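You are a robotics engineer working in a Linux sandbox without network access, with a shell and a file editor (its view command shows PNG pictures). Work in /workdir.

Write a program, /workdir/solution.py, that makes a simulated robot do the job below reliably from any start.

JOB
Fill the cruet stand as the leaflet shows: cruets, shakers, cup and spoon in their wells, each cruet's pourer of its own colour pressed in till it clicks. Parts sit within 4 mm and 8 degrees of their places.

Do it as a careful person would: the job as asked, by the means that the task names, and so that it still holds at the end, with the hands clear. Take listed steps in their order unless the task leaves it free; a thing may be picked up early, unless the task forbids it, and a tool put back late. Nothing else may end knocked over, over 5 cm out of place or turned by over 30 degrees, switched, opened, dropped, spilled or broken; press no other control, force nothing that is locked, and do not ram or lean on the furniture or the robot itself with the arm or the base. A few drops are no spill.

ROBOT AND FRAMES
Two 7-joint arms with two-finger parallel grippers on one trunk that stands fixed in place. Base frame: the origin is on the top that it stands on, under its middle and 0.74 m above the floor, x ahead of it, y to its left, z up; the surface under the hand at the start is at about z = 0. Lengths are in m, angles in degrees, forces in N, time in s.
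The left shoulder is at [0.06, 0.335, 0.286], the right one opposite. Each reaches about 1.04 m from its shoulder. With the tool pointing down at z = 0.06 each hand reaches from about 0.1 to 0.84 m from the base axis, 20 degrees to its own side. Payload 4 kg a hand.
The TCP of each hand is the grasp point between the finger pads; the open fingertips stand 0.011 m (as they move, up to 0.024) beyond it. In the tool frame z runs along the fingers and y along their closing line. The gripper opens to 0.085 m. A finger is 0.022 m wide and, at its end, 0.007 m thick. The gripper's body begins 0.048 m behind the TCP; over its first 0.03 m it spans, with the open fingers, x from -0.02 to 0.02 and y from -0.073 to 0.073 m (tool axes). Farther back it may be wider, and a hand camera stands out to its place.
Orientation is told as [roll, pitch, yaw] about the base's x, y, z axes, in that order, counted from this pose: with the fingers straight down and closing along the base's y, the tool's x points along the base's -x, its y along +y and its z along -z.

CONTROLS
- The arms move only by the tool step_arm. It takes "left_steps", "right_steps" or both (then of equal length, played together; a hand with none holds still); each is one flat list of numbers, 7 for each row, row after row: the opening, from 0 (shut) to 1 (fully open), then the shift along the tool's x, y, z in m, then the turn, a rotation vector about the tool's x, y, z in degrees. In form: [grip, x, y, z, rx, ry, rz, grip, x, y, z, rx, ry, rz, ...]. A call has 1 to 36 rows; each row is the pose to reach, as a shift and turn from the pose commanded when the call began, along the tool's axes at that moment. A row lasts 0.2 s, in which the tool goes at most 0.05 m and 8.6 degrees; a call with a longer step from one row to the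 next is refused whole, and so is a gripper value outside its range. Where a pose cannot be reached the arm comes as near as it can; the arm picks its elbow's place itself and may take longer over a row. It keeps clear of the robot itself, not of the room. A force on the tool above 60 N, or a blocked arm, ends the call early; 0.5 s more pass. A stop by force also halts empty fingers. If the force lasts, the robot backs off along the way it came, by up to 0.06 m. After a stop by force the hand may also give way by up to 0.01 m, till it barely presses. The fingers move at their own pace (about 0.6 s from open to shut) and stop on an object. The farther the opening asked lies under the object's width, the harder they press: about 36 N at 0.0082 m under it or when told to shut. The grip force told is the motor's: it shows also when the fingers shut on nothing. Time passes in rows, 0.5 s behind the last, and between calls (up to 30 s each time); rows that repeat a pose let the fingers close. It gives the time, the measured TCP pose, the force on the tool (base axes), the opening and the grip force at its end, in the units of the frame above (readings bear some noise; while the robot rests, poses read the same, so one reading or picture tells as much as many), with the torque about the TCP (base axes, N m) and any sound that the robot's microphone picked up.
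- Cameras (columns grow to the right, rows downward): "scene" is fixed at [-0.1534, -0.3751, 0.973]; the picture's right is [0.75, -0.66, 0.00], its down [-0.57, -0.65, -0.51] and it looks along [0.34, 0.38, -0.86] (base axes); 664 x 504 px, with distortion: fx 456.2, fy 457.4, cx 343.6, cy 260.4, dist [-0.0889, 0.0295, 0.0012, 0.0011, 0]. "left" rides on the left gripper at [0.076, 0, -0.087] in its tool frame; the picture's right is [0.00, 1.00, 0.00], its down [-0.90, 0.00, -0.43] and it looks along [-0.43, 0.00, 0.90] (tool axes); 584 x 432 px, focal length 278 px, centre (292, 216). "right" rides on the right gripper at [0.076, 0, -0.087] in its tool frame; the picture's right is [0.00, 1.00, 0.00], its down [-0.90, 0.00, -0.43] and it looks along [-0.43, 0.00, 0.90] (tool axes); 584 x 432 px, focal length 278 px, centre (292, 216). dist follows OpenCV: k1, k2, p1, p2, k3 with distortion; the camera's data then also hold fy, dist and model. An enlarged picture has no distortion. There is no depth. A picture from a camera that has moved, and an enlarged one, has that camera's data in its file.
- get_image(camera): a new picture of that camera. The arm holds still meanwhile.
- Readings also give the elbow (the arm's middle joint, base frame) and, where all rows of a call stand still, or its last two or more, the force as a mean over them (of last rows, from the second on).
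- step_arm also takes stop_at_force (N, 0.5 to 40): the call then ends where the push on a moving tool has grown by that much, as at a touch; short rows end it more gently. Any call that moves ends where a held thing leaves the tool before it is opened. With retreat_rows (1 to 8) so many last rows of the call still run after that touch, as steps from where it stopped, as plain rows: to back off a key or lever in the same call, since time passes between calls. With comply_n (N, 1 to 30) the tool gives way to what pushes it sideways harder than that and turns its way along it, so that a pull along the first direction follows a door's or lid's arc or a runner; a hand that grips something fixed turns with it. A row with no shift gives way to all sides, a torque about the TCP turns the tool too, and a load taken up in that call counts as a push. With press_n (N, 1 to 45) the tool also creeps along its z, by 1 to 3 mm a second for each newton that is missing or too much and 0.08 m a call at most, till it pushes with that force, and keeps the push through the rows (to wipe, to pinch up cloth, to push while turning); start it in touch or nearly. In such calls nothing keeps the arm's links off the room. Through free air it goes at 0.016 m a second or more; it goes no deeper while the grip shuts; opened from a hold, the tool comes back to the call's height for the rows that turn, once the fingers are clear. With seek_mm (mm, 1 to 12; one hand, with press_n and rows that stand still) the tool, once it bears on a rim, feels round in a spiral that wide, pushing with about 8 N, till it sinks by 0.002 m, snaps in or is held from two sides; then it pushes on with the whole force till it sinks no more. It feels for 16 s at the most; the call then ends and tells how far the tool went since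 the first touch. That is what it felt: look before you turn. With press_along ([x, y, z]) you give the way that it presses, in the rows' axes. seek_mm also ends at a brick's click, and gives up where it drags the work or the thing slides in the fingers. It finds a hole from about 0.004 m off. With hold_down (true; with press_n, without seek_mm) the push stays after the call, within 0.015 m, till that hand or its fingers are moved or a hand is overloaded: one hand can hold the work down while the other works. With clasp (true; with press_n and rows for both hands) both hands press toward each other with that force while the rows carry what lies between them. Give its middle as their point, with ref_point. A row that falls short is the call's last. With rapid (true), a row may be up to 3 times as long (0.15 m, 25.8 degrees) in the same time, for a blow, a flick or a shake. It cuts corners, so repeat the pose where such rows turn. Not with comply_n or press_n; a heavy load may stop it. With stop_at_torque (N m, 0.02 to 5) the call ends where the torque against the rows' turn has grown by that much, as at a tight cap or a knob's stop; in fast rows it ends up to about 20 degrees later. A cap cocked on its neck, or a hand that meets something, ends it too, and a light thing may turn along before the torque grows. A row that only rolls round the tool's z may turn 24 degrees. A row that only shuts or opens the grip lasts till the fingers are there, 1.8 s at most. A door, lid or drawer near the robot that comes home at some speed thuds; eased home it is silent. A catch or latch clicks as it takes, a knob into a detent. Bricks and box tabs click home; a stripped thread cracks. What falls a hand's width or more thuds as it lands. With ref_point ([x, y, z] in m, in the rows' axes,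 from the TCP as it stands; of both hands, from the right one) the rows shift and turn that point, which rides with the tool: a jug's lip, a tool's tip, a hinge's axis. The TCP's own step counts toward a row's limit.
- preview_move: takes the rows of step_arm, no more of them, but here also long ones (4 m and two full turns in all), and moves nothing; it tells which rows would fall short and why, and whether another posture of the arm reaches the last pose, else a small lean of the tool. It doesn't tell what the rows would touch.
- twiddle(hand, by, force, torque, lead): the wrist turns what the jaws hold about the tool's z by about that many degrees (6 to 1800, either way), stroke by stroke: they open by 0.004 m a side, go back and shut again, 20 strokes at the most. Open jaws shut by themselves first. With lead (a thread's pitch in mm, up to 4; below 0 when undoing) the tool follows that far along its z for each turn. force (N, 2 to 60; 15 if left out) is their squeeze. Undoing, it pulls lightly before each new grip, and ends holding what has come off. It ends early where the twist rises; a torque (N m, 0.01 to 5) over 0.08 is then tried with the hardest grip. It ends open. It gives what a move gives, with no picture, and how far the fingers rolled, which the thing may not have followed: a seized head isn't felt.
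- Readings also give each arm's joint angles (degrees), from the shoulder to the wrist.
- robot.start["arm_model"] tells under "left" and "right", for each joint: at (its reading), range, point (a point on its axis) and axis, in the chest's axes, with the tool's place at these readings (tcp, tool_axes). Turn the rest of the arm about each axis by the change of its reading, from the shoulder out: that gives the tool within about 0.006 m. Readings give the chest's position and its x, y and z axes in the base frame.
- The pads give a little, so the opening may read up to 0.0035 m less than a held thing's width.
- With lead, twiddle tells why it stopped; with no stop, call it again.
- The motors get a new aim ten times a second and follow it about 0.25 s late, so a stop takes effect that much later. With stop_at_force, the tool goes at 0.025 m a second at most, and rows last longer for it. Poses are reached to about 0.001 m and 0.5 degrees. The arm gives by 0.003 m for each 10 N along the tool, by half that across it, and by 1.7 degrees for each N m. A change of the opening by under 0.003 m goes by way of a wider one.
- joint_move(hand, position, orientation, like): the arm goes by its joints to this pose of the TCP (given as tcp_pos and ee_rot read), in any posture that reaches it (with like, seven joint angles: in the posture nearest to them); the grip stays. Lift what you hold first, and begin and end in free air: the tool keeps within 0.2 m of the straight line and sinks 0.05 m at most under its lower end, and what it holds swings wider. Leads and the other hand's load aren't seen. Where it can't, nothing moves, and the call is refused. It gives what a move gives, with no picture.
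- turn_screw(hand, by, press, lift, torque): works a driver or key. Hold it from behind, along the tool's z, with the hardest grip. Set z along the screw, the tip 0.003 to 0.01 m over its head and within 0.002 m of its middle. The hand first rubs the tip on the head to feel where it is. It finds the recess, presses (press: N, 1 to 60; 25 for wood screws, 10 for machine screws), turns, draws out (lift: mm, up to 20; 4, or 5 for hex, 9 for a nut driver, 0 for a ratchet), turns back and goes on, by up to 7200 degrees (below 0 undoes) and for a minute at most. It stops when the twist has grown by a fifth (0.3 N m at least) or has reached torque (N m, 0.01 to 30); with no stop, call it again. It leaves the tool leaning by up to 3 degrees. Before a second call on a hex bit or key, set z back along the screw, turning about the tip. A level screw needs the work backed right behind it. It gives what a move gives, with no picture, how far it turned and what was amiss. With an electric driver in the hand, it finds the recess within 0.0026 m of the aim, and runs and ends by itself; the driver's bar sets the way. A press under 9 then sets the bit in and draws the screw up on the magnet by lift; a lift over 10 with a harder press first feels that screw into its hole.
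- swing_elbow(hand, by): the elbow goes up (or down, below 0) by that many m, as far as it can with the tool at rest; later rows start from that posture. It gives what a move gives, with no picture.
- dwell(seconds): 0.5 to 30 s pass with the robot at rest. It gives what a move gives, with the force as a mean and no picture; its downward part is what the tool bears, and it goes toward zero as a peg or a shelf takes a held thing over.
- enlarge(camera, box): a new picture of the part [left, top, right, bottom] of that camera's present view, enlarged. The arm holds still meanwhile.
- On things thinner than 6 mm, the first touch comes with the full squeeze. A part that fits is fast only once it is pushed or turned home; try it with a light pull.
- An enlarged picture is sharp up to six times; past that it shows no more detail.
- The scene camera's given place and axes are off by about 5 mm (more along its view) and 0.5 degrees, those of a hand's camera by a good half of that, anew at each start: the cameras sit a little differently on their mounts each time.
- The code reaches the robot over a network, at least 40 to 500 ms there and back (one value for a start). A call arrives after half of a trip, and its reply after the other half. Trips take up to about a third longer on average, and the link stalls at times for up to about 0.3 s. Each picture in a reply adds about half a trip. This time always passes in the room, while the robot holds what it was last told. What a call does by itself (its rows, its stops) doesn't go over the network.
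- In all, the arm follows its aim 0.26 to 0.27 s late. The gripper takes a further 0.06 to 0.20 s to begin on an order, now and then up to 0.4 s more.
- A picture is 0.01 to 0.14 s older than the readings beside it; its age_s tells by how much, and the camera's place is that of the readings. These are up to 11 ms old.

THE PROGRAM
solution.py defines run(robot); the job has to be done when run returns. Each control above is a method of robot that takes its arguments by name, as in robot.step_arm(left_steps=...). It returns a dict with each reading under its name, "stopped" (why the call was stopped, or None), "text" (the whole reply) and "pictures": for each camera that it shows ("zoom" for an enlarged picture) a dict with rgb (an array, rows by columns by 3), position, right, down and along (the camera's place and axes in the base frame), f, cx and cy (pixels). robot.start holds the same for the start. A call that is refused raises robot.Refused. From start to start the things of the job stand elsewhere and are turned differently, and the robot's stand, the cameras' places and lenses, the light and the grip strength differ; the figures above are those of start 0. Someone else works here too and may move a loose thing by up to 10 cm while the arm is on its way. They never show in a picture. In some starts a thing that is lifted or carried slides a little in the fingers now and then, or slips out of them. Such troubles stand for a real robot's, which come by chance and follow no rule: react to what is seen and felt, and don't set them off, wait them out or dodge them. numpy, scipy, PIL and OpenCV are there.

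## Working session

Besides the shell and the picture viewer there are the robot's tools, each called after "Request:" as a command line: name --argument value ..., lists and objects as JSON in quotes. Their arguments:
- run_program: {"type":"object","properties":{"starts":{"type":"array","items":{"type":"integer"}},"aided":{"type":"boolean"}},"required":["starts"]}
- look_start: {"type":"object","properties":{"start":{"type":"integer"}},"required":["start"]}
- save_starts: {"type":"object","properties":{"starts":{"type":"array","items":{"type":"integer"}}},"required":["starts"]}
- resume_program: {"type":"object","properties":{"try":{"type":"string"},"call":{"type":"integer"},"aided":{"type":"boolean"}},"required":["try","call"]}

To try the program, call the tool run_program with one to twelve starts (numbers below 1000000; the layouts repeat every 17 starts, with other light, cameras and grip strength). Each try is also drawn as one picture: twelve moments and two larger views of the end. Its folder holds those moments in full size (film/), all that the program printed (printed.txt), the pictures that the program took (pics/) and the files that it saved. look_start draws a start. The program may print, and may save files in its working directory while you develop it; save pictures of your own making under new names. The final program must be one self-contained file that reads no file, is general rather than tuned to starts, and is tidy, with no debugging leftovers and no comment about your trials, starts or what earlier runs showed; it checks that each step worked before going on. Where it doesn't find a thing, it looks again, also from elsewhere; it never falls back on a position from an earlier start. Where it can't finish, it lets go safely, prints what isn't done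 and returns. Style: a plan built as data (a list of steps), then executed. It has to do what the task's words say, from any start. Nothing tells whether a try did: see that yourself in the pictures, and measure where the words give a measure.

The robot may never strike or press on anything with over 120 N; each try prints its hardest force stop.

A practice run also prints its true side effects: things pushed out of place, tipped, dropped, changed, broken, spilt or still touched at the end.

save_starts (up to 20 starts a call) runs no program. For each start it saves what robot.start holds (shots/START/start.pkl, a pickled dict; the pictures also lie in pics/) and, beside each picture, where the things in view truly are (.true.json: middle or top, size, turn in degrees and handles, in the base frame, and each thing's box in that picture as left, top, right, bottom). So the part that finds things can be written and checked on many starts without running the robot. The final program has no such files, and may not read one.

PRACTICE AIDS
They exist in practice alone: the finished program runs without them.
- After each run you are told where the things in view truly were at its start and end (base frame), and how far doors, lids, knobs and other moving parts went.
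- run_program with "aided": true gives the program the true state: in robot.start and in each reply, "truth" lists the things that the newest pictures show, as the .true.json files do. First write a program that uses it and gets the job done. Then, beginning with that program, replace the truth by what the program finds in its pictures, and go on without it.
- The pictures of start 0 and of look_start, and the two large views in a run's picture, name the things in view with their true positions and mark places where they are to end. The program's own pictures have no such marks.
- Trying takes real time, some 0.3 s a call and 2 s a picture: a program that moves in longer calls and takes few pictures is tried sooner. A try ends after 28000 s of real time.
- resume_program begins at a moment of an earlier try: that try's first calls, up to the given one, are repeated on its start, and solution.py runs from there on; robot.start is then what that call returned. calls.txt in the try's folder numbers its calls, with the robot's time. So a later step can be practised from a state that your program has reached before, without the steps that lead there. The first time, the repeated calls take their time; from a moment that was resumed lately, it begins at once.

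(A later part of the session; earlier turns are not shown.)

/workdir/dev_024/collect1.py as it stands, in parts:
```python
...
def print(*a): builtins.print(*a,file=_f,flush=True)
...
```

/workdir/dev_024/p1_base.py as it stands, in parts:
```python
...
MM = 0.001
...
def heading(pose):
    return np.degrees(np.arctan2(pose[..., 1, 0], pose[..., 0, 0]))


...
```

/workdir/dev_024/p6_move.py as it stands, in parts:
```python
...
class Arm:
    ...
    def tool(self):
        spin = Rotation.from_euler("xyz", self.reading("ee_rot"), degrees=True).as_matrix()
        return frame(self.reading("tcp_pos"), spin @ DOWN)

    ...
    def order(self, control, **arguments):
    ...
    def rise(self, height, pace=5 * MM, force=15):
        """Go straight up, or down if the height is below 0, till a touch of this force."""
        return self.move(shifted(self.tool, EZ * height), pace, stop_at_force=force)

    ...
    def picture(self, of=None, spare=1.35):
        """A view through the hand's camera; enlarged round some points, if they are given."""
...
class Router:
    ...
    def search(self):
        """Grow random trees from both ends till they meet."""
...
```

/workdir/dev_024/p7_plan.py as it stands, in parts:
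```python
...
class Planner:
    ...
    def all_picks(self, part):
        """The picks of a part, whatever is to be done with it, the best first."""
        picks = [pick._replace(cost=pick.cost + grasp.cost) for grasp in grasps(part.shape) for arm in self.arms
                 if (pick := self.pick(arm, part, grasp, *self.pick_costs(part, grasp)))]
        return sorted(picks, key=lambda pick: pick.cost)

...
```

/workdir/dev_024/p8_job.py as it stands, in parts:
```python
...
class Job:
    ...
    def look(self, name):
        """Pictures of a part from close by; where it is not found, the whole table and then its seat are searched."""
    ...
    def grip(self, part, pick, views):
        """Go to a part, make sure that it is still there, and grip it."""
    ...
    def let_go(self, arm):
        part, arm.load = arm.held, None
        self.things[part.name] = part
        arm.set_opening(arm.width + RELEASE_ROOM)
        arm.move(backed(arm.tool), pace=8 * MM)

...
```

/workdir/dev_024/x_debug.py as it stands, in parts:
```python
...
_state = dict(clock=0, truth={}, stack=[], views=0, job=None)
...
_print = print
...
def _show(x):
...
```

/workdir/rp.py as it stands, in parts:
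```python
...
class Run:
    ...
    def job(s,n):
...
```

```bash
cd /workdir && grep -n -B16 -A30 "heard:pop" runs/019_start36/log.txt | cut -c1-210; grep "FINAL" runs/019_start36/log.txt; echo; grep -h -B2 -A3 "press_n': 22\|press_n': 35" runs/0*/log.txt | cut -c1-170 | head -90; sed -n 583,592p runs/024_start70/calls.txt | cut -c1-260
```

```text
427-1108.4    support green pourer@[420. -58.  24.] err[-0.3 -0.6 -0.5] tilt 93/93 yaw 0/-3.0 [v138,v139,v140,v141] 0.51
428-1115.8     call 668 step_arm {'stop_at_force': 5} [420.1 -55.4  41. ] F [-0.4, -0.4, -0.1] w39.3  
429-1118.1    < close_on left = None  cpu0
430-1121.4   call 671 step_arm {'stop_at_force': 15} [418.7 -54.9  89.8] F [-0.5, 0.4, -0.3] w26.4  
431-1121.4   > put left None
432-1121.4    < choose_place left = [Place(c4.2 [440.  84. 118.] yaw-177),[oil cruet]]  cpu0
433-1135.3     < search  = [.,.,.,.,.,.]  cpu0
434-1145.0     load v145 best 0.00 moved [ 0.4 -3.7  0.4] 5.1deg w26.8 green pourer@[440.  81. 197.] err[ 0.4 -1.1  0. ] tilt 4/6 yaw -177/-133.0 
435-1145.0    < measure_load left = [v145]  cpu1
436-1145.0     support stand@[340. 124.  19.] err[-0.3 -0.9  0. ] tilt 0/0 yaw -179/-179.0 [v145] 0.38
437-1145.0    < check_stand [v145] = None  cpu0
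438-1145.0    > lower left P[441.  83. 118.] 0.01
439-1154.0     call 689 step_arm {'stop_at_force': 12} [438.3 104.  146.5] F [0.4, -0.9, 1.7] w26.4  STOP touch
440-1156.3     call 690 step_arm {'press_n': 22} [438.6 103.3 145.6] F [0.5, 1.0, 21.0] w26.4 heard:snap 
441-1156.3    < lower  = True  cpu0
442-1156.3    > let_go left
443:1158.3     call 691 step_arm {} [438.6 103.3 145.8] F [0.4, -0.1, -0.7] w35.7 heard:pop 
444-1162.0   < put  = True  cpu1
445-1162.0    support green pourer@[441.  83. 148.] err[ 0.9 -1.2  0.8] tilt 0/0 yaw -177/-133.0 [v146,v147] 0.56
446-1162.0   < sitting green pourer = green pourer@[441.  83. 148.] err[ 0.9 -1.2  0.8] tilt 0/0 yaw -177/-133.0  cpu0
447-1162.0  < bring  = True  cpu2
448-1162.0 > seat [salt shaker,pepper shaker]
449-1162.0  > bring salt shaker True
450-1162.0   > look salt shaker
451-1162.0    < search  = [.,.,.,.,.]  cpu0
452-1185.9    polish [v148,v149,v150,v151] [0.03,salt shaker@[364. 771.  25.] err[-28.5 336.4 -22.3] tilt 119/0 yaw -107/-142.0]
453-1185.9    find_part [v148,v149,v150,v151] [0.02,salt shaker@[544. 618.  36.] err[151.7 182.9 -11.2] tilt 23/0 yaw 93/-142.0]
454-1192.7    polish [v148..v153] [0.07,salt shaker@[363. 770.  30.] err[-29.  335.4 -17.3] tilt 123/0 yaw -102/-142.0]
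455-1192.7    find_part [v148..v153] [0.09,salt shaker@[480. 774.  27.] err[ 88.3 339.  -19.5] tilt 138/0 yaw -114/-142.0]
456-1203.6    polish [v150..v155] [0.08,salt shaker@[376. 767.  25.] err[-15.6 331.8 -22. ] tilt 121/0 yaw -106/-142.0]
457-1203.6    find_part [v150..v155] [0.10,salt shaker@[218. 762.  33.] err[-174.4  326.6  -14.4] tilt 29/0 yaw 152/-142.0]
458-1203.6    > overview
459-1260.5    < overview  = [v156..v163]  cpu0
460-1260.5    > search [salt shaker] [v156..v163] []
461-1260.5     find_part [v156..v163] [0.36,salt shaker@[391. 436.  46.] err[-1.1  1.1 -0.5] tilt 0/0 yaw 61/-142.0]
462-1260.5    < search  = None 
463-        salt shaker@[391. 436.  46.] err[-1.1  1.1 -0.5] tilt 0/0 yaw 61/-142.0 cpu1
464-1278.9     support stand@[340. 123.  19.] err[ 0.1 -1.8  0. ] tilt 0/0 yaw -179/-179.0 [v166] 0.42
465-1278.9    < check_stand [v166] = None  cpu0
466-1278.9    polish [v164,v165,v166,v167] [0.51,salt shaker@[392. 435.  46.] err[-0.   0.1 -0.5] tilt 0/0 yaw 61/-142.0]
467-1278.9    < refresh [v164,v166] = None  cpu0
468-1278.9   < look  = [v164,v165,v166,v167]  cpu7
469-1278.9   < way salt shaker@[392. 435.  46.] err[-0.   0.1 -0.5] tilt 0/0 yaw 61/-142.0 = Pick(left c2.1 slant15 w35 z64 restNone)  cpu0
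470-1278.9   > grip salt shaker@[392. 435.  46.] err[-0.   0.1 -0.5] tilt 0/0 yaw 61/-142.0 Pick(left c2.1 slant15 w35 z64 restNone) [v164,v165,v166,v167]
471-1289.1    support salt shaker@[392. 435.  47.] err[ 0.   0.1 -0.3] tilt 0/0 yaw 61/-142.0 [v168] 0.38
472-1289.1    support salt shaker@[392. 435.  47.] err[ 0.   0.1 -0.3] tilt 0/0 yaw 61/-142.0 [v164,v165,v166,v167] 0.51
473-1296.6     call 780 step_arm {'stop_at_force': 5} [389.5 436.9  77.6] F [-0.1, -0.3, -0.3] w47.5  
1892.4 FINAL oil cruet 1.4 0 0.0
1892.4 FINAL balsamic cruet 1.4 0 0.0
1892.4 FINAL lemon cruet 0.5 0 -2.0
1892.4 FINAL syrup cruet 0.4 0 0.0
1892.4 FINAL green pourer 1.4 0 46.0
1892.4 FINAL purple pourer 1.4 0 -96.0
1892.4 FINAL yellow pourer 0.5 0 100.0
1892.4 FINAL orange pourer 0.4 0 36.0
1892.4 FINAL salt shaker 1.0 0 -38.0
1892.4 FINAL pepper shaker 1.0 0 98.0
1892.4 FINAL cup 0.7 0 -153.0
1892.4 FINAL spoon 2.8 1 0.0

1674.1       call 989 step_arm {'stop_at_force': 5} [441.5  85.5 156.7] F [0.2, -0.1, -0.2] w39.3  
1676.6      < close_on left = None  cpu0
1679.7     call 992 step_arm {'press_n': 35} [442.9  83.8 156.8] F [-2.1, 3.1, 33.6] w26.8  
1679.7     > let_go left
1685.1    < press_home  = left  cpu2
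1685.1     support green pourer@[441.  86. 150.] err[-1.2  1.3  2.6] tilt 0/0 yaw -178/-126.0 [v199] 0.47
--
 759.9      call 501 step_arm {'stop_at_force': 5} [276.5  53.  157.7] F [0.7, 1.0, -0.4] w38.7  
 762.1     < close_on right = None  cpu0
 765.1    call 504 step_arm {'press_n': 35} [278.4  57.1 157.6] F [-1.9, -3.5, 34.2] w26.2  
 765.1    > let_go right
 770.0   < press_home  = right  cpu2
 770.0   < sitting purple pourer = None  cpu0
--
 794.1      call 526 step_arm {'stop_at_force': 5} [278.1  55.8 157.2] F [1.0, 0.1, -0.1] w39.1  
 796.2     < close_on right = None  cpu0
 799.2    call 529 step_arm {'press_n': 35} [279.5  58.4 157.1] F [-2.2, -5.2, 33.7] w26.9  
 799.2    > let_go right
 804.1   < press_home  = right  cpu2
 804.1    support purple pourer@[279.  56. 149.] err[1.  1.3 1.9] tilt 1/0 yaw -104/67.0 [v122] 0.52
--
1145.0    > lower left P[441.  83. 118.] 0.01
1154.0     call 689 step_arm {'stop_at_force': 12} [438.3 104.  146.5] F [0.4, -0.9, 1.7] w26.4  STOP touch
1156.3     call 690 step_arm {'press_n': 22} [438.6 103.3 145.6] F [0.5, 1.0, 21.0] w26.4 heard:snap 
1156.3    < lower  = True  cpu0
1156.3    > let_go left
1158.3     call 691 step_arm {} [438.6 103.3 145.8] F [0.4, -0.1, -0.7] w35.7 heard:pop 
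--
1037.9    > lower right P[442.  85. 118.] 0.01
1047.8     call 586 step_arm {'stop_at_force': 12} [443.1  68.6 143.2] F [-0.6, -0.3, 1.3] w26.5  STOP touch
1050.2     call 587 step_arm {'press_n': 22} [443.   69.7 142.3] F [-1.7, -4.8, 22.4] w26.5 heard:snap 
1050.2    < lower  = True  cpu0
1050.2    > let_go right
1052.4     call 588 step_arm {} [443.   69.3 142.8] F [-0.2, 0.0, -0.5] w36.0 heard:pop 
583 1041.0 s step_arm
584 1042.5 s step_arm
585 1043.9 s step_arm
586 1047.8 s step_arm
587 1050.2 s step_arm
588 1052.4 s step_arm
589 1053.7 s dwell
590 1056.3 s step_arm
591 1056.7 s enlarge
592 1057.1 s enlarge
```

```bash
cd /workdir && cat > t53.py <<'E'
import re,glob,collections
rows=[]
for f in sorted(glob.glob('runs/0*/log.txt')):
    if int(f[5:8])<18: continue
    L=open(f).read().split('\n'); pick=None; name=None; load=''
    for i,l in enumerate(L):
        m=re.search(r'> grip (\w+ \w+)@.*Pick\((\w+) c[\d.]+ slant(\d+) w(\d+) z(\d+)',l)
        if m: name=m[1]; pick=m.groups()[1:]
        elif '> grip' in l: name=None
        if ' load v' in l: load=re.search(r'moved (\[.*?\] [\d.]+deg)',l)[1]
        if '> lower' in l and name and 'pourer' in name and l.strip().endswith('0.01'):
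            calls=[]
            for k in L[i+1:]:
                if '< lower' in k or 'PRINT' in k: break
                if 'call' in k: calls.append(k)
            rows.append((f[5:16],name,pick,load,calls))
c=collections.Counter()
for r in rows:
    plain=len(r[4])==1 and 'snap' in r[4][0]
    c[int(r[2][1]),plain]+=1
    if not plain or int(r[2][1])>=90:
        print(r[:4]); 
        for k in r[4]: print('    ',re.sub(r'\s+',' ',k)[:150])
print(sorted(c.items()))
E
python t53.py; cat mkresume.py; cat dev/x_resume.py
```

```text
('018_start4/', 'green pourer', ('right', '90', '27', '26'), '[ 1.1  0.  -0.4] 0.2deg')
     1197.5 call 703 step_arm {'stop_at_force': 12} [335. 158.8 143.7] F [-0.5, -0.2, 1.4] w26.1 heard:snap STOP touch
('018_start9/', 'orange pourer', ('right', '90', '27', '26'), '[ 0.1 -0.3 -1. ] 0.1deg')
      936.2 call 623 step_arm {'stop_at_force': 12} [284.7 -93.4 148. ] F [0.7, -0.5, 0.6] w26.0 heard:snap STOP touch
('019_start36', 'green pourer', ('left', '75', '27', '32'), '[ 0.4 -3.7  0.4] 5.1deg')
     1154.0 call 689 step_arm {'stop_at_force': 12} [438.3 104. 146.5] F [0.4, -0.9, 1.7] w26.4 STOP touch
     1156.3 call 690 step_arm {'press_n': 22} [438.6 103.3 145.6] F [0.5, 1.0, 21.0] w26.4 heard:snap 
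('019_start50', 'green pourer', ('left', '90', '27', '26'), '[-0.2 -0.4  0.4] 0.1deg')
      942.0 call 543 step_arm {'stop_at_force': 12} [240.7 81.1 143.6] F [0.1, -0.1, 1.1] w26.5 heard:snap STOP touch
('019_start50', 'purple pourer', ('left', '90', '27', '26'), '[-0.6 -1.1 -2.1] 0.1deg')
     1030.4 call 595 step_arm {'stop_at_force': 12} [303.9 61.5 145.7] F [0.3, -0.7, 0.6] w26.5 heard:snap STOP touch
('021_start55', 'green pourer', ('right', '90', '27', '26'), '[0.5 0.1 0.2] 0.2deg')
     1051.3 call 623 step_arm {'stop_at_force': 12} [337.6 159.7 144.3] F [-0.7, -0.5, 0.3] w26.2 heard:snap STOP touch
('021_start57', 'purple pourer', ('left', '90', '8', '46'), '[-0.3 -0.1  0.2] 0.3deg')
     1285.6 call 674 step_arm {'stop_at_force': 12} [339. 104.8 164.3] F [-2.1, 0.1, 1.8] w8.7 heard:snap STOP touch
('021_start60', 'orange pourer', ('right', '90', '27', '26'), '[-0.1 -0.3 -0.1] 0.6deg')
      974.5 call 500 step_arm {'stop_at_force': 12} [285.5 -91.8 145.2] F [0.0, 1.1, 0.3] w26.4 heard:snap STOP touch
('021_start61', 'orange pourer', ('right', '15', '27', '38'), '[ 2.3 -3.4  2.9] 8.7deg')
      968.4 call 565 step_arm {'stop_at_force': 12} [120.2 25.6 165.1] F [0.0, 0.5, -0.3] w0.2 STOP stopped in row 4 (right hand): the held thing left the 
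('024_start67', 'green pourer', ('left', '90', '27', '26'), '[-0.5 -0.5  0.4] 0.3deg')
      948.1 call 563 step_arm {'stop_at_force': 12} [243.2 79.6 143.1] F [0.5, 0.2, -0.1] w26.8 heard:snap STOP touch
('024_start67', 'purple pourer', ('left', '90', '27', '26'), '[0.2 0.2 0.2] 0.6deg')
     1040.8 call 618 step_arm {'stop_at_force': 12} [303.6 58.3 144.8] F [0.8, 0.0, 1.2] w26.3 heard:snap STOP touch
('024_start70', 'green pourer', ('right', '90', '27', '26'), '[ 0.  -0.6  0.3] 0.1deg')
     1047.8 call 586 step_arm {'stop_at_force': 12} [443.1 68.6 143.2] F [-0.6, -0.3, 1.3] w26.5 STOP touch
     1050.2 call 587 step_arm {'press_n': 22} [443. 69.7 142.3] F [-1.7, -4.8, 22.4] w26.5 heard:snap 
('024_start72', 'green pourer', ('right', '90', '27', '26'), '[ 0.6 -0.  -0.5] 0.2deg')
     1194.6 call 715 step_arm {'stop_at_force': 12} [335.6 158.2 144.4] F [0.2, -1.3, 1.1] w26.5 heard:snap STOP touch
('024_start74', 'purple pourer', ('left', '90', '8', '46'), '[-0.7 -0.9  0.4] 0.8deg')
     1164.2 call 684 step_arm {'stop_at_force': 12} [339.2 107.5 163.7] F [0.8, -0.6, 0.5] w9.2 heard:snap STOP touch
[((0, True), 92), ((15, False), 1), ((15, True), 43), ((30, True), 15), ((45, True), 5), ((60, True), 4), ((75, False), 1), ((75, True), 6), ((90, False), 1), ((90, True), 11)]
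"""mkresume.py RUN n 'code' -> dev/x_resume.py ; prints the call to resume from"""
from rp import *
import base64,zlib
R=Run(sys.argv[1]); n=int(sys.argv[2]); r=R.recs[n]; nx=R.recs[min(n+1,len(R.recs)-1)]
S={k:v for k,v in R.S.items() if k not in('pictures','truth','text')}; S['pictures']={h:{k:(np.zeros(v.shape,np.uint8) if k=='rgb' else v) for k,v in R.S['pictures'][h].items()} for h in HANDS}
L={h:[(x['mount'],x['stretch'],x['balance']) for x in R.recs if x.get('hand')==h][-1] for h in HANDS}
blob=base64.b64encode(zlib.compress(pickle.dumps((S,L,r['readings'],nx['things'],nx['seated'],r['bounds'])))).decode()
open('dev/x_resume.py','w').write('''
import base64, zlib
def _run(robot):
    global PATIENCE, _CAP
    S, L, readings, things, seated, bounds = pickle.loads(zlib.decompress(base64.b64decode(%r)))
    robot.start = S
    job = Job(robot); job.readings.update(readings); job.room.bounds, job.room.unseen_height, job.seated = bounds, 0, seated
    al = {t.name: t for t in job.furniture} | job.parts
    job.things.update({k: al[k].at(p) for k, p in things.items()})
    for a in job.arms:
        a.lens.mount, a.lens.stretch = L[a.hand][:2]; a.lens.balance(*L[a.hand][2]); a.opening = a.width
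    job.arms[0].order("dwell", seconds=0.5)
    PATIENCE = job.readings["clock"] + %s; _CAP = PATIENCE + 300
    %s
    job.finish()
'''%(blob,sys.argv[4] if len(sys.argv)>4 else 600,sys.argv[3]))
print('call',r['call'],'clock',r['clock'])

import base64, zlib
def _run(robot):
    global PATIENCE, _CAP
    S, L, readings, things, seated, bounds = pickle.loads(zlib.decompress(base64.b64decode('eJzt13mUFNXZOGBWUUHEJUYj0QmfCxrABRdIhBqdSKsjJEZxCwozQ8MMDtNDTw+rC6KAS7tBu2GMJu5GwSSouMRCVBbBJSogkiigggEUNMFEUfmql0EEDfOd73d+5/vjeQ6nTnXdt+5971v3Vg1jW9x4RpsmOR0vynRMt6pLJWpr4wMzfdItK6oTFRdkYk0K0m2q44NS/VMVtf1rE3WZ8zIdY8GSF2detnvNLbFgwZkLX3nwpTtiwcITnpv30fyN8XTrXHQ83j+ZSOWCG/rZ9iSe3iUXnP2XSFbEc+Hh2gVZL8WCZYXwcMmtWVMa+k4lksPqC8GXj14em7rnmFj4mxmnrRm/34xYmMlfiad3zgWPqBqYqszEgkcXdZtwzikb0u1yVwcny+pqC4PGgify/ad3y7UNSVTVpIrKagZXx/Ozndn11HxGxQcOyonN7FVIrfishqb9Gq6cPjsfU1yRb2pIJF5dnhiRr97M4688tnT2/bFgcetlb792xcuxYGW+46ggyarBlVsVe+mbD//+jr63xcJZX70wtN/nD0fFPqrF6lPS34un2+TDG1nttvnob5a7ocrBPwt1D9c3xBd636LeQUO9N580PIHo4eSjNxd81nX9Om54Lr1b/vK3V3z3fOO2Jd+9oZxd85GxmSfWdc2KFZ+xtlDyQwtNxWeMKpyUPVQoeSGXLWo+b9wDk1sveycWLvrxkFULB70SC97P1b42KktFZbwuVRTVuypVlajJl+XQY1asaV/SORb8oOHktZM+uO+HK2+Lnmc+vmxkPtlc9+u/s+rfeCjbxMW//Zk1xMXj6Z3KkkP7D00MjFdnshu1RXYx5c6alaUKy/OEXKW3WJ4nfp5/ONHy7Lgheg7R8twvuz/2j5bn3OyFQ6LlWbp45x61d8fTLZNR4eMNM5kZX1aofOEkl+HM/mMLVwsn8e+OLW6YRHF50fZiZ55XXLhaOPmO2CjL2uwa2VzvqYXtHiwsTCycWd2hcqc3bsx1EDy8oOLj44v6Rc3J2Ind1h39zXoHj7+8ZK+JP24WCxbdt+72P3ZuGwteHJm9fWG+eWbpedn7o/3ZvqTTPaNHxoK3LnvvwKkrj8w3vz5/0k8OmTM6Fvxlj+I+d9//bCx4s+0z79wdrIxv9W48r+KKeGZaNMrc6d3Pble+dXPDq3Nu0fO33fPuGdEkW5SNrNq8prZdFZt3Zm6FLtx3WP21P7opFnx0dHDhhzdUbjXH2bU/2XjxDdFSmtb3th6t5pbGgnW5+NPzzW+12Hty6ukhsWDtxw9sXFV9dVTAS3LzyjevPTPXHguXHrY2yvP3sXDuXut3uGbGU/nmpVP3zG77KG7JBz1POPejzfsl39ywecKuDxx6eN8jy77OPJ7eoa66amB+51yZF083j9533/VhuS//rKKNkEokqvtvuesaeo2FDZv0G2lsvrp51zXks90s66NdkX2DZDda5aH5N1LDDuqa/8JEu6w++4r7NHr/fFh7V7SZojfSXbk9FV0Z3SN7KftGygXHKzv9395flUdvvbPCb99ZU/M7IWoeccR1L7S4dKtVNzO9qvm0x/8evWajpTTq3kejF2/Ze/+Kf3l1vnleYceEi0q+6nfDX/pEDzzfTb550R3PDI/2SiycP/jOz3a64MloB0ad7fpZsrDqlv5z4hdPHBALn2t5+kHff/aZ6IanbpmzYtzxhea3Ttvn5Vb9t/hOzo1W7JNzdoum1/M7N1Ww5aYKchu19+vRZlk55Y1Ox93xzemFCwdkP91zYsFtHV59PzqPhR8dNPb2k0+7LN+84jf77jilWX0s+GDjxddvuvmAWPDS0fefParHknzzB7Oywb+Mhe8+f+SLZ903MRY8u6lL9FXZL9/87qdf/mhTl5Njwd+btTn5yfO3eml9vca3XtbR9GJb7KbKk7+jGvfFv7zqrSc2xCtLt94/wdZ954uxzf4Jvr15891f75/69I61VRWp+mS0W7/52dpx83c2vVdN/dDaUV36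VySS8S5D66tTVWXJZNmoTLpN/2S8IlFTl0rWV6QykzPplrnITLpVzcB8yORMaZPxmZKm5ZmJmV9mOpY2LW0+PlM5Kt1yYGpUbTx7S7NB3TJXXpFvbZ5uelymT58+p2yK5A6lTVKZ8itL9r5i/LmvP/3uG8ElQ55OTd57QTDv/eDud555K8hEzQ3vgMqRlWOyo1VetOVY46O75zw545od1vcK89NeH3Quab9mxTGHhrm7WwxMjKj5Dzf/MDfW2sJNpwQzisetmHPL0sLQZdWJmsH/4e6G6PzdPwgKveWHbjooEyselv9rIN2sYmT0K5nf/9GvUdGvC/IZR8MMjvevi/4gu7O892sfP/BFunlycPm2o/Z+pGnvk5qVNp+YqRyXblZ/xJaFvfDbCnvC2HTrJgAAAAAAAAAAAAAAAAAAAAAAAAAAAAAAAAAAAAAAAAAAAAAAAAAAAAAAAAAAAAAAAAAAAAAAAAAAAAAAAAAAAAAAAAAAAAAAAAAAAAAAAAAAAAAAAAAAAAAAAAAAAAAAAAAAAAAAAAAAAAAAAAAAAAAAAAAAAAAAAAAAAAAAAAAAAAAAAAAAAAAAAAAAAAAAAAAAAAAAAAAAAAAAAAAAAAAAAAAAAAAAAAAAAAAAAAAAAAAAAAAAAAAAAAAAAAAAAAAAAAAAAAAAAAAAAAAAAAAAAAAAAAAAAAAAAAAAAAAAAAAAAAAAAAAAAAAAAAAAAAAAAAAAAAAAAAAAAAAAAAAAAAAAAAAAAAAAAAAAAAAAAAAAAAAAAAAAAAAAAAAAAAAAAAAAAAAAAAAAAAAAAAAAAAAAAAAAAAAAAAAAAAAAAAAAAAAAAAAAAAAAAAAAAAAAAAAAAAAAAAAAAAAAAAAAAAAAAAAAAAAAAAAAAAAAAAAAAAAAAAAAAAAAAAAAAAAAAAAAAAAAAAAAAAAAAAAAAAAAAAAAAAAAAAAAAAAAAAAAAAAAAAAAAAAAAAAAAAAAAAAAAAAAAAAAAAAAAAAAAAAAAAAAAAAAAAAAAAAAAAAAAAAAAAAAAAAAAAAAAAAAAAAAAAAAAAAAAAAAAAAAAAAAAAAAAAAAAAAAAAAAAAAAAAAAAAAAAAAAAAAAAAAAAAAAAAAAAAAAAAAAAAAAAAAAAAAAAAAAAAAAAAAAAAAAAAAAAAAAAAAAAAAAAAAAAAAAAAAAAAAAAAAAAAAAAAAAAAAAAAAAAAAAAAAAAAAAAAAAAAAAAAAAAAAAAAAAAAAAAAAAAAAAAAAAAAAAAAAAAAAAAAAAAAAAAAAAAAAAAAAAAAAAAAAAAAAAAAAAAAAAAAAAAAAAAAAAAAAAAAAAAAAAAAAAAAAAAAAAAAAAAAAAAAAAAAAAAAAAAAAAAAAAAAAAAAAAAAD833RjedP8SSaVKa9Pt0xWDa5MZS7KdEzvWJuoq0pVJWoylSMrx5Q2GZ+pvGhi5peZjqVNS5tHP8ZfWbL3sIeuXlrZZHHw666/m37sv2eF5e3O7j597ltBtrOGvr777rIj+x5+6AMlYT6B9UHnkvZrVhxzaP7uFgMTI/7T0MtH7zk1tnxt8MUDH7/Wu7w42G+vIb3/ce3SwtBl1Ymawf/h7obo/JA/CQq9hdm7K++IFQ8blJNuVjEyEytOFucyjH6Nin5dkM83GmRwvH9dJhbcWd77tY8f+KLyrm3G6/1I094nNSttPjFT+eCVJ4xNt/7//4ABAAAAAAAAAAAAAAAAAAAAAAAAAAAAAAAAAAAAAAAAAAAAAAAAAAAAAAAAAAAAAAAAAAAAAAAAAAAAAAAAAAAAAAAAAAAAAAAAAAAAAAAAAAAAAAAAAAAAAAAAAAAAAAAAAAAAAAAAAAAAAAAAAAAAAAAAAAAAAAAAAAAAAAAAAAAAAAAAAAAAAAAAAAAAAAAAAAAAAAAAAAAAAAAAAAAAAAAAAAAAAAAAAAAAAAAAAAAAAAAAAAAAAAAAAAAAAAAAAAAAAAAAAAAAAAAAAAAAAAAAAAAAAAAAAAAAAAAAAAAAAAAAAAAAAAAAAAAAAAAAAAAAAAAAAAAAAAAAAAAAAAAAAAAAAAAAAAAAAAAAAAAAAAAAAAAAAAAAAAAAAAAAAAAAAAAAAAAAAAAAAAAAAAAAAAAAAAAAAAAAAAAAAAAAAAAAAAAAAAAAAAAAAAAAAAAAAAAAAAAAAAAAAAAAAAAAAAAAAAAAAAAAAAAAAAAAAAAAAAAAAAAAAAAAAAAAAAAAAAAAAAAAAAAAAAAAAAAAAAAAAAAAAAAAAAAAAAAAAAAAAAAAAAAAAAAAAAAAAAAAAAAAAAAAAAAAAAAAAAAAAAAAAAAAAAAAAAAAAAAAAAAAAAAAAAAAAAAAAAAAAAAAAAAAAAAAAAAAAAAAAAAAAAAAAAAAAAAAAAAAAAAAAAAAAAAA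AAAAAAAAAAAAAAAAAAAAAAAAAAAAAAAAAAAAAAAAAAAAAAAAAAAAAAAAAAAAAAAAAAAAAAAAAAAAAAAAAAAAAAAAAAAAAAAAAAAAAAAAAAAAAAAAAAAAAAAAAAAAAAAAAAAAAAAAAAAAAAAAAAAAAAAAAAAAAAAAAAAAAAAAAAAAAAAAAAAAAAAAAAAAAAAAAAAAAAAAAAAAAAAAAAAAAAAAAAAAAAAAAAAAAAAAAAAAAAAAAAAAAAAAAAAAAAAAAAAAAAAAAAAAAAAAAAAAAAAAAAAAaJQbW+6eP8mkMuX19fUXZTpW1lWOrBxT2mR8pvKiiZlfZjqWNi1tUdpiQqZyXLrZoG6ZK6/IX21eOaFPnz6nbIrkDqVNoi6uLBm77xsbFv9+1OBgduzvA1u8szY858ZTmzxz69LwjR4Xn3HCLtODc+uvWrtk07qg620HVxz0z7pgl1U/X35y26HhTT+tPGJ12+5hOLLb0YnH6oONn9ZNTEb3/Wpk99M2vb02KJ71h8W3XvhY+J8ntD7IzqRyeHqHuoqy6rJkZnKj8i7ZsfbwD9q2W7wuyEyIoratQPPx+X6O2t782xS1earn2Inv9Xx6+KTibC6lTSdkJmYqp/3vqnp0m58/PG6f04Mx50z7xV2frw2vaPbp+v0PXBo+sq7DH77qOD3Y7RcXTfoiqmqXk0677PKV5wbTV3/4YqdXTgqf2O3Gta3++Ktw9s53zrn37jODY05494x9ovtatr+l+92frw2qnnr7le/Pe7xxVV1R+X7Jjru/dsm4QV/+PyjUB6vm9JzbY1nPCQ/dskWhsksw3aY6PijVP1VR2782UZc5L9MxFsz/41cvDO23MRbc/Oyf79nt18tiwUt1q/80+M7P4unWueh4vH8ykcoFz+x2a9aU2Mwfd82JFZ9VnJtIPL1LLjj7L5GsiOfCw9cLUeG8wn1B4aSh71QiOay+EPybGaetGb/fjFiw+eTy0ctjU/ccE0/vnAseUTUwVZmJBfd2m3DOKf/8ON0ud3VwsqyutjBoLHgi3396t1zbkERVTaqorGZwdTw/2+IT6wp591iQ9VJsZp9T8yfF5z6Rz7G419jclGLFfTsVYnruU8g6n0i8ujwxolC94j533/9s31gwd82Hn5d8dV4seG9N+5JO94yOCpKsGly5VbGX3Naj1dzS82PhG/WffvmjTV1iwfLsVE9bG0+3yYdvUe2GRRIr7t5wMmhUIZG2+ehvlDtYslWVN/ewufct612obizIbHUSPZx8dEPBb+75+2NG73pDerf85W+v+O75xm1KPrPPOQ1rpqHkJfcOyooV/3KfQtMRm5fThEJTl80LpVCXr2te8/Ph/d98+KFY+MrOPWrvWrxzLFj5X91nRvWPp3fNPZ+h8bKaoi2W4R/yNY6FLxdWVvhsQ9Xb5Xvf+o6Fs67r13HDc1/XpmF1xtNdskMU5aZZV1RWXZ0YUVRWlKpP1hSVlSfqU0WpynhRKpGoPriuaHRRYlB+2Q3I75LYzOFjCw/ksNzA/9N+Ti4shJn1hW2X29Ut61JlNQO/5Z3xP3kRPrF69MsbNq0LT1gz/3sPXVUVNKydw249af1PJ78a9MpfD/9ciGtov7/X2yd9cv7Nm+MbrM52Hr0487+mHNeYF2G6VXW8bFB1PPVdcxlyXNMmTaJkx1XcuazJSzcFR77aZdd/f7lu8+CxpcPv3WOv9xquh5cX4hraTz2s04evJh7ZJtlN30h2bOOSbTMwOaqqZnBReaIs+Z3Vb8g4uOnqaXfHw3D14B5LDp71dcbvp/rs0fqLRcEH+ethcSGuof364YN/XjX9xW2+I199I+MBjcy4vGxoeSLRuIyfPvvSZ+vn3BA0G/rWsue++jrjHYK3283+2aJgU3XuetgQ19C+uHTQe6VLF22nxttTyHinRFV1UUWyfvtLomjjjyb8IVqXXTYtWnBB86FBp/VzO+1x6Niw9uoOf/9nu8XByTsd8Nv7fzc07LBm0t43RHHFk/b6qMfjlwU/rJhyypP7ZsJ055s3fv79seH6D754p+Xsy4Iv7x158XnZP6f6PrbzAXddvZ20C+m2LS+rrisbWlXRuJwP+Oljgx6Nckl8dXxN/Z8HhPPOeaxD+ayxwZzWY9pmnnot2Gv6ztMu2TQgGPLXhc3WRnHJT9a36TYyEXS47MSKZv0mh2PfL9v1J8+MDV6p2nH6VbclgpLXevR5MMq56Z4XdJ6x/qrG5Rx9iYcmahqX8IaDK1fM+XBd2Oyw4Pa3Nz4SHnzsQWMrho0OPu18aZ9/Pbgg6P3wm/9KbXokqD7s9F1uj+IGXLex7ppnLw3u+vysPrWrJofXvbHPkl1bjQz6/+P9dl1uGRccdOG9o8ZHCR80rNeASzukG5lw3ahkfW3j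Ev5ret75s6NF2uH5A2//+HfXB2+2HPan3/caGdz0Zsnz95Y8H/TtuWJ2fNL14dUP1vxpZBQ3uH9Ns0tuHR988uLrU4f1yoRjf3djpstnI4P/Sp3+ZNmg8cHNi349YVCUcKtjl5+/y/uNXBVtBifj8Zqi2kR9Mp7cXsbnjG5adf6tTcJ7Xh/X7qtopJ8e2e2Tq4rPDO574Zl7Ov5rUfC38Xd3jrZR+OLxnxzbc/2mZ5b+rf2pFV+cGva6ZdG4H5RMDvc7dNn0HaPfFw7snLy/+Mxw3Z4Len4Z9dPxyimzBpz1TOMy3qW2PllbHW9kyn+6aZeSV9u/GqTevHhIh39/FFx2yex4eP/Pgj1+dkvY6Y+vBce+8ers6Hp4Wo8OM7JxN8z8wRnjlu0TPvniHje3nz857FSVvHnWA4eHJzza9+W1nUvC+d+bNin7plhYvs/tY8oam/KoeO4j2riUf11xwLS2Z0dfu8OPGDBk9rzgV++e9/rCX4wId1i3ZuglcxYEXx58/v1rZ88LF7z3jx0PjOKW33DHDktfKg8ufHL+/iP2yIQLh9c2XfpxKnzxt/3+fMwrFwSdfzTxkjejlD+ZOe7AO85ubMqJZPSHUmOr3LHV1LsW778ybP+vXd+7eb9VwarLP+zb4sCjgwm3H/vcdb2eD566esxeE/dbFXZoWvWn+VHcQavn//mx9smgdt2wacs/zIT/vn3tQY9vuiD4tPk9+0/tMDjodVD3ijVRyiO6zv2i4ueNTLl1XVl1qqiusuyC7Sc8o+SBXTc8tDKs3+HOm3pOWhk+cNw9VQvaTA5H9e8x5fBrFwTXB4eOXD9pZbBw+m9f6D51ZXjwC2OvfeeOeJA+8+WHeq5/MLh21KSKbn+5Njz6rHbjlrSeGBZnOs26JvoQbWiVfqzijWsbu5LjtbXxZCNTHnv+VQOajX41fO7cxLLhqz8Ki/o2OT787aTgL50Wr/7F0c8HA3715iHPrfkomNdur+MWRHEHvjzxxo1XHxV26956/lFfPhgc0efm986tSUX/Gxizz8w1NwT7TjnkibujlIe/vNObjw+6pnEpN6+or91eoo9MGf/Tt25ZE7R8bIdWfz1yWZjcNO/TaU8NCF+c+s7Vh9y4KNh4ypl73HvksuCvt5/03NNR3FuP337WS90vDp/fufbsyyZODY69p/0hbS8fHrRde+IHG9+oDz77Y9cJs6LFcMmMHc/6ybpGJtqyrjaRqNleqh0uLHr0xuiFdXnXml3m/WxUuGL8gmXXlY4NZ604ve6+3q8Fj/ztuh/XHXVhMOjSLslPlq4L/3rrqecd+OHj4YT3f/jW7uUPBW8ffO2lf/nexWG/p6fsPXT942G/VWMeXb50XXD/qmsOnvVZ41Ktvy7TcciwKJ8hl2QPQ7KH27KHiuxhZPaQyR76ZQ8Tsoe+2cM10eH6bafXrLRZ9Gf1364sKWoYZfWFwdHnP7k8PHnfoz5dde6qoNkh/a6bteG93NipTJf/BitJXqQ=')))
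    robot.start = S
    job = Job(robot); job.readings.update(readings); job.room.bounds, job.room.unseen_height, job.seated = bounds, 0, seated
    al = {t.name: t for t in job.furniture} | job.parts
    job.things.update({k: al[k].at(p) for k, p in things.items()})
    for a in job.arms:
        a.lens.mount, a.lens.stretch = L[a.hand][:2]; a.lens.balance(*L[a.hand][2]); a.opening = a.width
    job.arms[0].order("dwell", seconds=0.5)
    PATIENCE = job.readings["clock"] + 2500; _CAP = PATIENCE + 300
    _experiment(job)
    job.finish()
```

```bash
cd /workdir && cat > dev/x_exp2.py <<'E'


def _weigh(arm, tag):
    """lift 4 mm, weigh, report"""
    f0 = np.array(arm.order("dwell", seconds=1)[arm.hand + "_ft_force"])
    z0 = arm.tool[2, 3]
    arm.rise(4 * MM, 2 * MM)
    r = arm.order("dwell", seconds=1)
    _print(tag, "F before", f0, "lifted", r[arm.hand + "_ft_force"], "z %.1f -> %.1f" % (z0 * 1e3, arm.tool[2, 3] * 1e3), [s for s in arm.sounds if s], _tr())


def _tr():
    return [(n[:3], _state["truth"][n]["centre"], _state["truth"][n]["tilt"]) for n in ("green pourer", "oil cruet") if n in _state["truth"]]


def _experiment(job):
    name = "green pourer"
    views = job.look(name)
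    part = job.things[name]
    _print("seen", _show(part), _tr())
    pick = job.planner.all_picks(part)[0]
    job.grip(part, pick, views)
    arm = pick.arm
    _weigh(arm, "first")
    r = arm.rise(-12 * MM, 2 * MM, 12)
    _print("touch12", r["heard"] if "heard" in r else None, arm.tool[2, 3])
    _weigh(arm, "after touch")
    arm.rise(-8 * MM, 1 * MM, 3)
    job.let_go(arm)
    arm.picture(job.things[name].skin)
    _print("end", [s for s in arm.sounds if s], _tr())
E
python mkresume.py 024_start70 119 '_experiment(job)' 600 && ./build.sh dev/x_debug.py dev/x_exp2.py dev/x_resume.py
```

```text
call 592 clock 1056.3
2648 solution.py
```

Request:
resume_program --try "024_start70" --call 592 --aided true

```text
start 70: the program ran to its end; ended at 1126 s after 41 calls; force stops 0; side effects: none; picture: runs/025_start70/film.png
truly, at the start (base frame, m): cruet stand middle [0.34, 0.125, 0.019], turned -179.0 degrees; oil cruet middle [0.348, 0.358, 0.071], turned -35.0 degrees; balsamic cruet middle [0.26, 0.287, 0.059], turned -123.0 degrees; lemon cruet middle [0.472, 0.262, 0.059], turned 93.0 degrees; syrup cruet middle [0.256, 0.628, 0.059], turned 91.0 degrees; steel mixing cup middle [0.326, -0.134, 0.04], turned -32.0 degrees; steel tablespoon middle [0.242, -0.253, 0.008], turned 53.0 degrees; salt shaker middle [0.392, 0.435, 0.047], turned -142.0 degrees; pepper shaker middle [0.174, 0.441, 0.018], turned 89.0 degrees; green pourer middle [0.405, 0.019, 0.013], turned 29.0 degrees; purple pourer middle [0.408, -0.063, 0.041], turned 114.0 degrees; yellow pourer middle [0.35, -0.276, 0.029], turned 102.0 degrees; orange pourer middle [0.337, 0.007, 0.029], turned 157.0 degrees; leaflet middle [0.623, 0.101, 0.133], turned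 -92.0 degrees; drying board middle [0.356, -0.137, 0.018], turned -90.0 degrees; bamboo board middle [0.356, 0.453, 0.006], turned -90.0 degrees
truly, at the end (base frame, m): cruet stand middle [0.34, 0.125, 0.019], turned -179.0 degrees; oil cruet middle [0.442, 0.086, 0.073], turned -177.0 degrees; balsamic cruet middle [0.374, 0.083, 0.073], turned 179.0 degrees; lemon cruet middle [0.307, 0.082, 0.073], turned -179.0 degrees; syrup cruet middle [0.24, 0.082, 0.073], turned -179.0 degrees; steel mixing cup middle [0.326, -0.134, 0.04], turned -32.0 degrees; steel tablespoon middle [0.242, -0.253, 0.008], turned 53.0 degrees; salt shaker middle [0.392, 0.435, 0.047], turned -142.0 degrees; pepper shaker middle [0.174, 0.441, 0.018], turned 89.0 degrees; green pourer middle [0.442, 0.086, 0.147], turned 41.0 degrees; purple pourer middle [0.374, 0.083, 0.147], turned 144.0 degrees; yellow pourer middle [0.307, 0.082, 0.147], turned -78.0 degrees; orange pourer middle [0.24, 0.082, 0.147], turned -128.0 degrees
seen green pourer@[442.  86. 149.] err[-0.5 -0.2  0.8] tilt 1/0 yaw 19/41.0 [('gre', [0.442, 0.086, 0.148], 0), ('oil', [0.442, 0.086, 0.073], 0)]
first F before [-0.2  0.1  0.4] lifted [0.0, -0.1, 0.8] z 159.4 -> 162.8 [] [('gre', [0.44, 0.085, 0.152], 0), ('oil', [0.441, 0.086, 0.073], 0)]
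touch12 snap 0.158
after touch F before [-0.8 -0.2 -0.4] lifted [-1.7, -0.5, -1.6] z 158.0 -> 161.8 ['snap'] [('gre', [0.441, 0.085, 0.151], 0), ('oil', [0.441, 0.086, 0.077], 0)]
end ['snap'] [('gre', [0.442, 0.086, 0.147], 0), ('oil', [0.442, 0.086, 0.073], 0)]
1125s Not done: the green pourer is not in its place; the salt shaker is not in its place; the pepper shaker is not 
truth: ['salt shaker 294mm t0 y37', 'pepper shaker 297mm t90 y-92', 'cup 315mm t0 y147', 'spoon 426mm t87 y-128'] cpu 3 views 6
```

```bash
cd /workdir; for f in runs/024_start*/log.txt; do echo $f straighten $(grep -c "< straighten" $f) adjust $(grep -c "> adjust" $f) snaps $(grep -c heard:snap $f) thud $(grep -c heard:thud $f) overview $(grep -c "> overview" $f) lowerFalse $(grep -c "< lower  = False" $f); done; grep -B22 -A12 "fingers missed" runs/024_start72/log.txt | cut -c1-180
```

```text
runs/024_start63/log.txt straighten 0 adjust 0 snaps 4 thud 0 overview 1 lowerFalse 0
runs/024_start64/log.txt straighten 0 adjust 3 snaps 4 thud 0 overview 1 lowerFalse 0
runs/024_start65/log.txt straighten 0 adjust 1 snaps 4 thud 0 overview 1 lowerFalse 0
runs/024_start66/log.txt straighten 2 adjust 4 snaps 4 thud 0 overview 1 lowerFalse 0
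runs/024_start67/log.txt straighten 2 adjust 3 snaps 4 thud 0 overview 1 lowerFalse 0
runs/024_start68/log.txt straighten 1 adjust 2 snaps 4 thud 0 overview 1 lowerFalse 0
runs/024_start69/log.txt straighten 0 adjust 1 snaps 4 thud 0 overview 1 lowerFalse 0
runs/024_start70/log.txt straighten 2 adjust 2 snaps 4 thud 0 overview 1 lowerFalse 0
runs/024_start71/log.txt straighten 0 adjust 0 snaps 4 thud 0 overview 1 lowerFalse 0
runs/024_start72/log.txt straighten 1 adjust 2 snaps 4 thud 0 overview 1 lowerFalse 0
runs/024_start73/log.txt straighten 2 adjust 2 snaps 4 thud 0 overview 1 lowerFalse 0
runs/024_start74/log.txt straighten 0 adjust 2 snaps 4 thud 0 overview 1 lowerFalse 0
 978.9     load v115 best 0.00 moved [ 0.3  0.2 -0.7] 0.6deg w26.4 orange pourer@[359. -42. 195.] 
 978.9    < measure_load right = [v115]  cpu1
 978.9     support stand@[316.  59.  19.] [v115] 0.46
 978.9    < check_stand [v115] = None  cpu0
 978.9    > lower right P[358. -41. 117.] 0.01
 987.6     call 586 step_arm {'stop_at_force': 12} [358.  -40.6 158.1] F [-0.6, -0.5, 0.3] w26.4 heard:snap STOP touch
 987.6    < lower  = True  cpu0
 987.6    > let_go right
 992.7   < put  = True  cpu1
 992.7    support orange pourer@[357. -42. 147.] [v116,v117] 0.49
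 992.7   < sitting orange pourer = orange pourer@[357. -42. 147.]  cpu0
 992.7  < bring  = True  cpu2
 992.7  > bring green pourer False
 992.7   > look green pourer
1014.2    polish [v118,v119,v120,v121] [0.47,green pourer@[ 332. -501.   14.]]
1014.2    < refresh [v118,v120] = None  cpu0
1014.2   < look  = [v118,v119,v120,v121]  cpu1
1014.2   < way green pourer@[ 332. -501.   14.] = Pick(right c15.3 slant90 w27 z26 restNone)  cpu1
1014.2   > grip green pourer@[ 332. -501.   14.] Pick(right c15.3 slant90 w27 z26 restNone) [v118,v119,v120,v121]
1030.4    support green pourer@[ 332. -501.   14.] [v122] 0.38
1030.4    support green pourer@[ 332. -501.   14.] [v118,v119,v120,v121] 0.47
1037.3     call 618 step_arm {'stop_at_force': 5} [ 329.8 -494.6   35.1] F [-0.5, 0.1, -0.1] w38.5  STOP touch
1039.3  PRINT the fingers missed the green pourer
1039.3  > free_hands
1042.2   call 620 step_arm {'stop_at_force': 15} [ 333.2 -481.1  123.6] F [-0.4, 0.0, -0.9] w38.5  
1042.2  > bring green pourer False
1042.2   > look green pourer
1056.3    polish [v123,v124,v125,v126] [0.46,green pourer@[ 332. -501.   14.]]
1056.3    < refresh [v123,v125] = None  cpu0
1056.3   < look  = [v123,v124,v125,v126]  cpu0
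1056.3   < way green pourer@[ 332. -501.   14.] = Pick(right c15.9 slant60 w27 z36 restNone)  cpu1
1056.3   > grip green pourer@[ 332. -501.   14.] Pick(right c15.9 slant60 w27 z36 restNone) [v123,v124,v125,v126]
1056.3    < search  = [.,.,.,.,.]  cpu0
1068.9    support green pourer@[ 332. -501.   13.] [v127] 0.50
1068.9    support green pourer@[ 332. -501.   13.] [v123,v124,v125,v126] 0.46
1074.1     call 641 step_arm {'stop_at_force': 5} [ 361.2 -489.1   62.7] F [0.3, 0.7, 0.3] w38.5  STOP touch
1076.3  PRINT the fingers missed the green pourer
1076.3  > free_hands
1079.0   call 643 step_arm {'stop_at_force': 15} [ 389.3 -480.1  142.7] F [-0.2, -0.4, 0.3] w38.5  
1079.0  > bring green pourer False
1079.0   > look green pourer
1094.8    polish [v128,v129,v130,v131] [0.46,green pourer@[ 332. -501.   13.]]
1094.8    < refresh [v128,v130] = None  cpu0
1094.8   < look  = [v128,v129,v130,v131]  cpu0
1094.8   < way green pourer@[ 332. -501.   13.] = Pick(right c18.0 slant90 w8 z46 restNone)  cpu1
1094.8   > grip green pourer@[ 332. -501.   13.] Pick(right c18.0 slant90 w8 z46 restNone) [v128,v129,v130,v131]
1105.9    support green pourer@[ 332. -501.   14.] [v132] 0.42
1105.9    support green pourer@[ 332. -501.   14.] [v128,v129,v130,v131] 0.46
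1113.0     call 666 step_arm {'stop_at_force': 5} [ 350.  -495.8   34.4] F [0.4, 0.2, 0.5] w20.1  STOP touch
1115.3  PRINT the fingers missed the green pourer
1115.3  > free_hands
1118.2   call 668 step_arm {'stop_at_force': 15} [ 352.2 -482.9  122.2] F [-0.5, 0.2, 0.7] w20.1  
1118.2  > bring green pourer False
1118.2   > look green pourer
1139.5    polish [v133,v134,v135,v136] [0.48,green pourer@[ 332. -501.   13.]]
1139.5    < refresh [v133,v135] = None  cpu0
1139.5   < look  = [v133,v134,v135,v136]  cpu0
1139.5   < way green pourer@[ 332. -501.   13.] = Pick(right c17.6 slant90 w27 z26 restNone)  cpu1
1139.5   > grip green pourer@[ 332. -501.   13.] Pick(right c17.6 slant90 w27 z26 restNone) [v133,v134,v135,v136]
1154.0    support green pourer@[ 332. -501.   13.] [v137] 0.36
1154.0    support green pourer@[ 332. -501.   13.] [v133,v134,v135,v136] 0.47
1161.2     call 696 step_arm {'stop_at_force': 5} [ 330.5 -494.5   33.9] F [-0.2, 2.2, 0.2] w38.7  STOP touch
```

```bash
cd /workdir && grep -n "sounds\|snap" dev/p[0-9]*.py mock.py dev/x_debug.py; python - <<'E'
import glob,re
# which holder had each snap
import collections
c=collections.Counter()
for f in sorted(glob.glob('runs/0*/log.txt')):
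    name=None
    for l in open(f):
        m=re.search(r'> grip ([a-z ]+)@',l)
        if m: name=m[1].split()[-1]
        if 'heard:' in l: c[name,re.search(r'heard:(\S+)',l)[1]]+=1
print(c)
E
```

```text
dev/p6_move.py:77:        self.opening, self.load, self.sounds, self.partner = FULL_OPENING, None, [], None
dev/p6_move.py:184:        self.sounds.append(reply.get("heard"))
dev/p8_job.py:307:        arm.load, arm.sounds = part.at(frame(-missed * [1, 0, 1]) @ inverse(grasp.tool)), []
dev/p8_job.py:408:        if not deep() and "snap" not in arm.sounds:
dev/p8_job.py:412:        if plug and deep() and "snap" not in arm.sounds:
dev/p8_job.py:414:        return deep() or "snap" in arm.sounds
dev/p8_job.py:545:        if self.put(arm, way.rest) and name != "spoon" and (name not in POURERS or "snap" in arm.sounds):
mock.py:26:        s.clock+=.8; return s.out(a,q,max(rows[-1,0]*FULL_OPENING,s.block[a.hand]),stop,'snap' if stop else None)
dev/x_debug.py:90:def _snapshot(job):
dev/x_debug.py:135:            balance=getattr(self.lens, "balanced", None), call=_state["calls"], **_snapshot(_state["job"]))
dev/x_debug.py:205:    _record("end", **_snapshot(job))
Counter({('pourer', 'snap'): 180, (None, 'snap'): 35, (None, 'thud'): 10, ('pourer', 'pop'): 2, (None, 'thud,'): 1, ('pourer', 'thud'): 1})
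```

```bash
cd /workdir && grep -h "heard:thud," runs/0*/log.txt | cut -c1-200; grep -A14 "1161.2 " runs/024_start72/log.txt | cut -c1-180 | head -20; python - <<'E'
from rp import *
R=Run('024_start72')
r=R.recs[122]; print(r['bounds'])
for k,p in r['things'].items(): print(k,np.round(p[:3,3]*1e3), round(heading(p)))
for n in (122,127,132,137):
    r=R.recs[n]; print(n,r['readings']['right_joint angles'],r['readings']['right_tcp_pos'],r['readings']['right_ee_rot'],r['readings']['right_elbow'])
E
python rp.py 024_start72 118 120 122 127 132 137
```

```text
 408.4    call 224 step_arm {} [454.8 175.7 601.6] F [-0.3, 0.7, -0.1] w34.8 heard:thud, thud 
1161.2     call 696 step_arm {'stop_at_force': 5} [ 330.5 -494.5   33.9] F [-0.2, 2.2, 0.2] w38.7  STOP touch
1163.6    < close_on right = None  cpu0
1166.7   call 699 step_arm {'stop_at_force': 15} [ 331.5 -494.2   84.1] F [-0.5, 0.1, 0.5] w26.5  
1166.7   > put right None
1166.7    < choose_place right = [Place(c7.6 [358. 159. 118.] yaw-74),[oil cruet]]  cpu0
1166.7    < search  = [.,.,.,.,.,.,.,.,.,.,.]  cpu0
1185.6     load v140 best 0.00 moved [ 0.6 -0.  -0.5] 0.2deg w26.5 green pourer@[358. 159. 196.] 
1185.6    < measure_load right = [v140]  cpu1
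1185.6     support stand@[316.  59.  19.] [v140] 0.43
1185.6    < check_stand [v140] = None  cpu0
1185.6    > lower right P[358. 159. 118.] 0.01
1194.6     call 715 step_arm {'stop_at_force': 12} [335.6 158.2 144.4] F [0.2, -1.3, 1.1] w26.5 heard:snap STOP touch
1194.6    < lower  = True  cpu0
1194.6    > let_go right
1199.5   < put  = True  cpu1
[[ 0.   -0.55]
 [ 0.72  0.65]]
stand [316.  59.   0.] -90
leaflet [618.  55.  -0.] -91
drying board [ 357. -236.    0.] -90
bamboo board [361. 347.  -0.] -178
pepper shaker [356. 517.   0.] 1
spoon [212. -92.   1.] 129
cup [ 345. -170.   12.] 0
green pourer [ 303. -500.   15.] -93
salt shaker [511. 363.  15.] -91
oil cruet [358. 159.  14.] -89
lemon cruet [360.  25.  14.] -89
syrup cruet [358. -42.  13.] -91
balsamic cruet [357.  92.  13.] -90
purple pourer [357.  91. 119.] -45
yellow pourer [358.  25. 119.] -44
orange pourer [357. -42. 118.] -46
122 [9.6, 27.1, 31.6, 132.7, 3.9, 22.3, 12.8] [0.3329, -0.4835, 0.0793] [15.1, -2.9, 177.2] [0.2539, -0.308, 0.6593]
127 [11.7, 51.3, 37.8, 98.7, -6.3, 66.4, 19.1] [0.3676, -0.4869, 0.0712] [17.8, -32.0, 168.2] [0.3854, -0.269, 0.5461]
132 [-15.2, 26.6, -2.0, 128.3, 34.5, 29.6, 160.0] [0.3529, -0.4841, 0.0787] [-15.1, 2.9, -2.9] [0.2408, -0.3857, 0.661]
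137 [-14.3, 24.8, -0.1, 131.5, 34.5, 28.0, -19.8] [0.3336, -0.4825, 0.0815] [15.1, -3.0, 176.9] [0.2298, -0.381, 0.6687]
```

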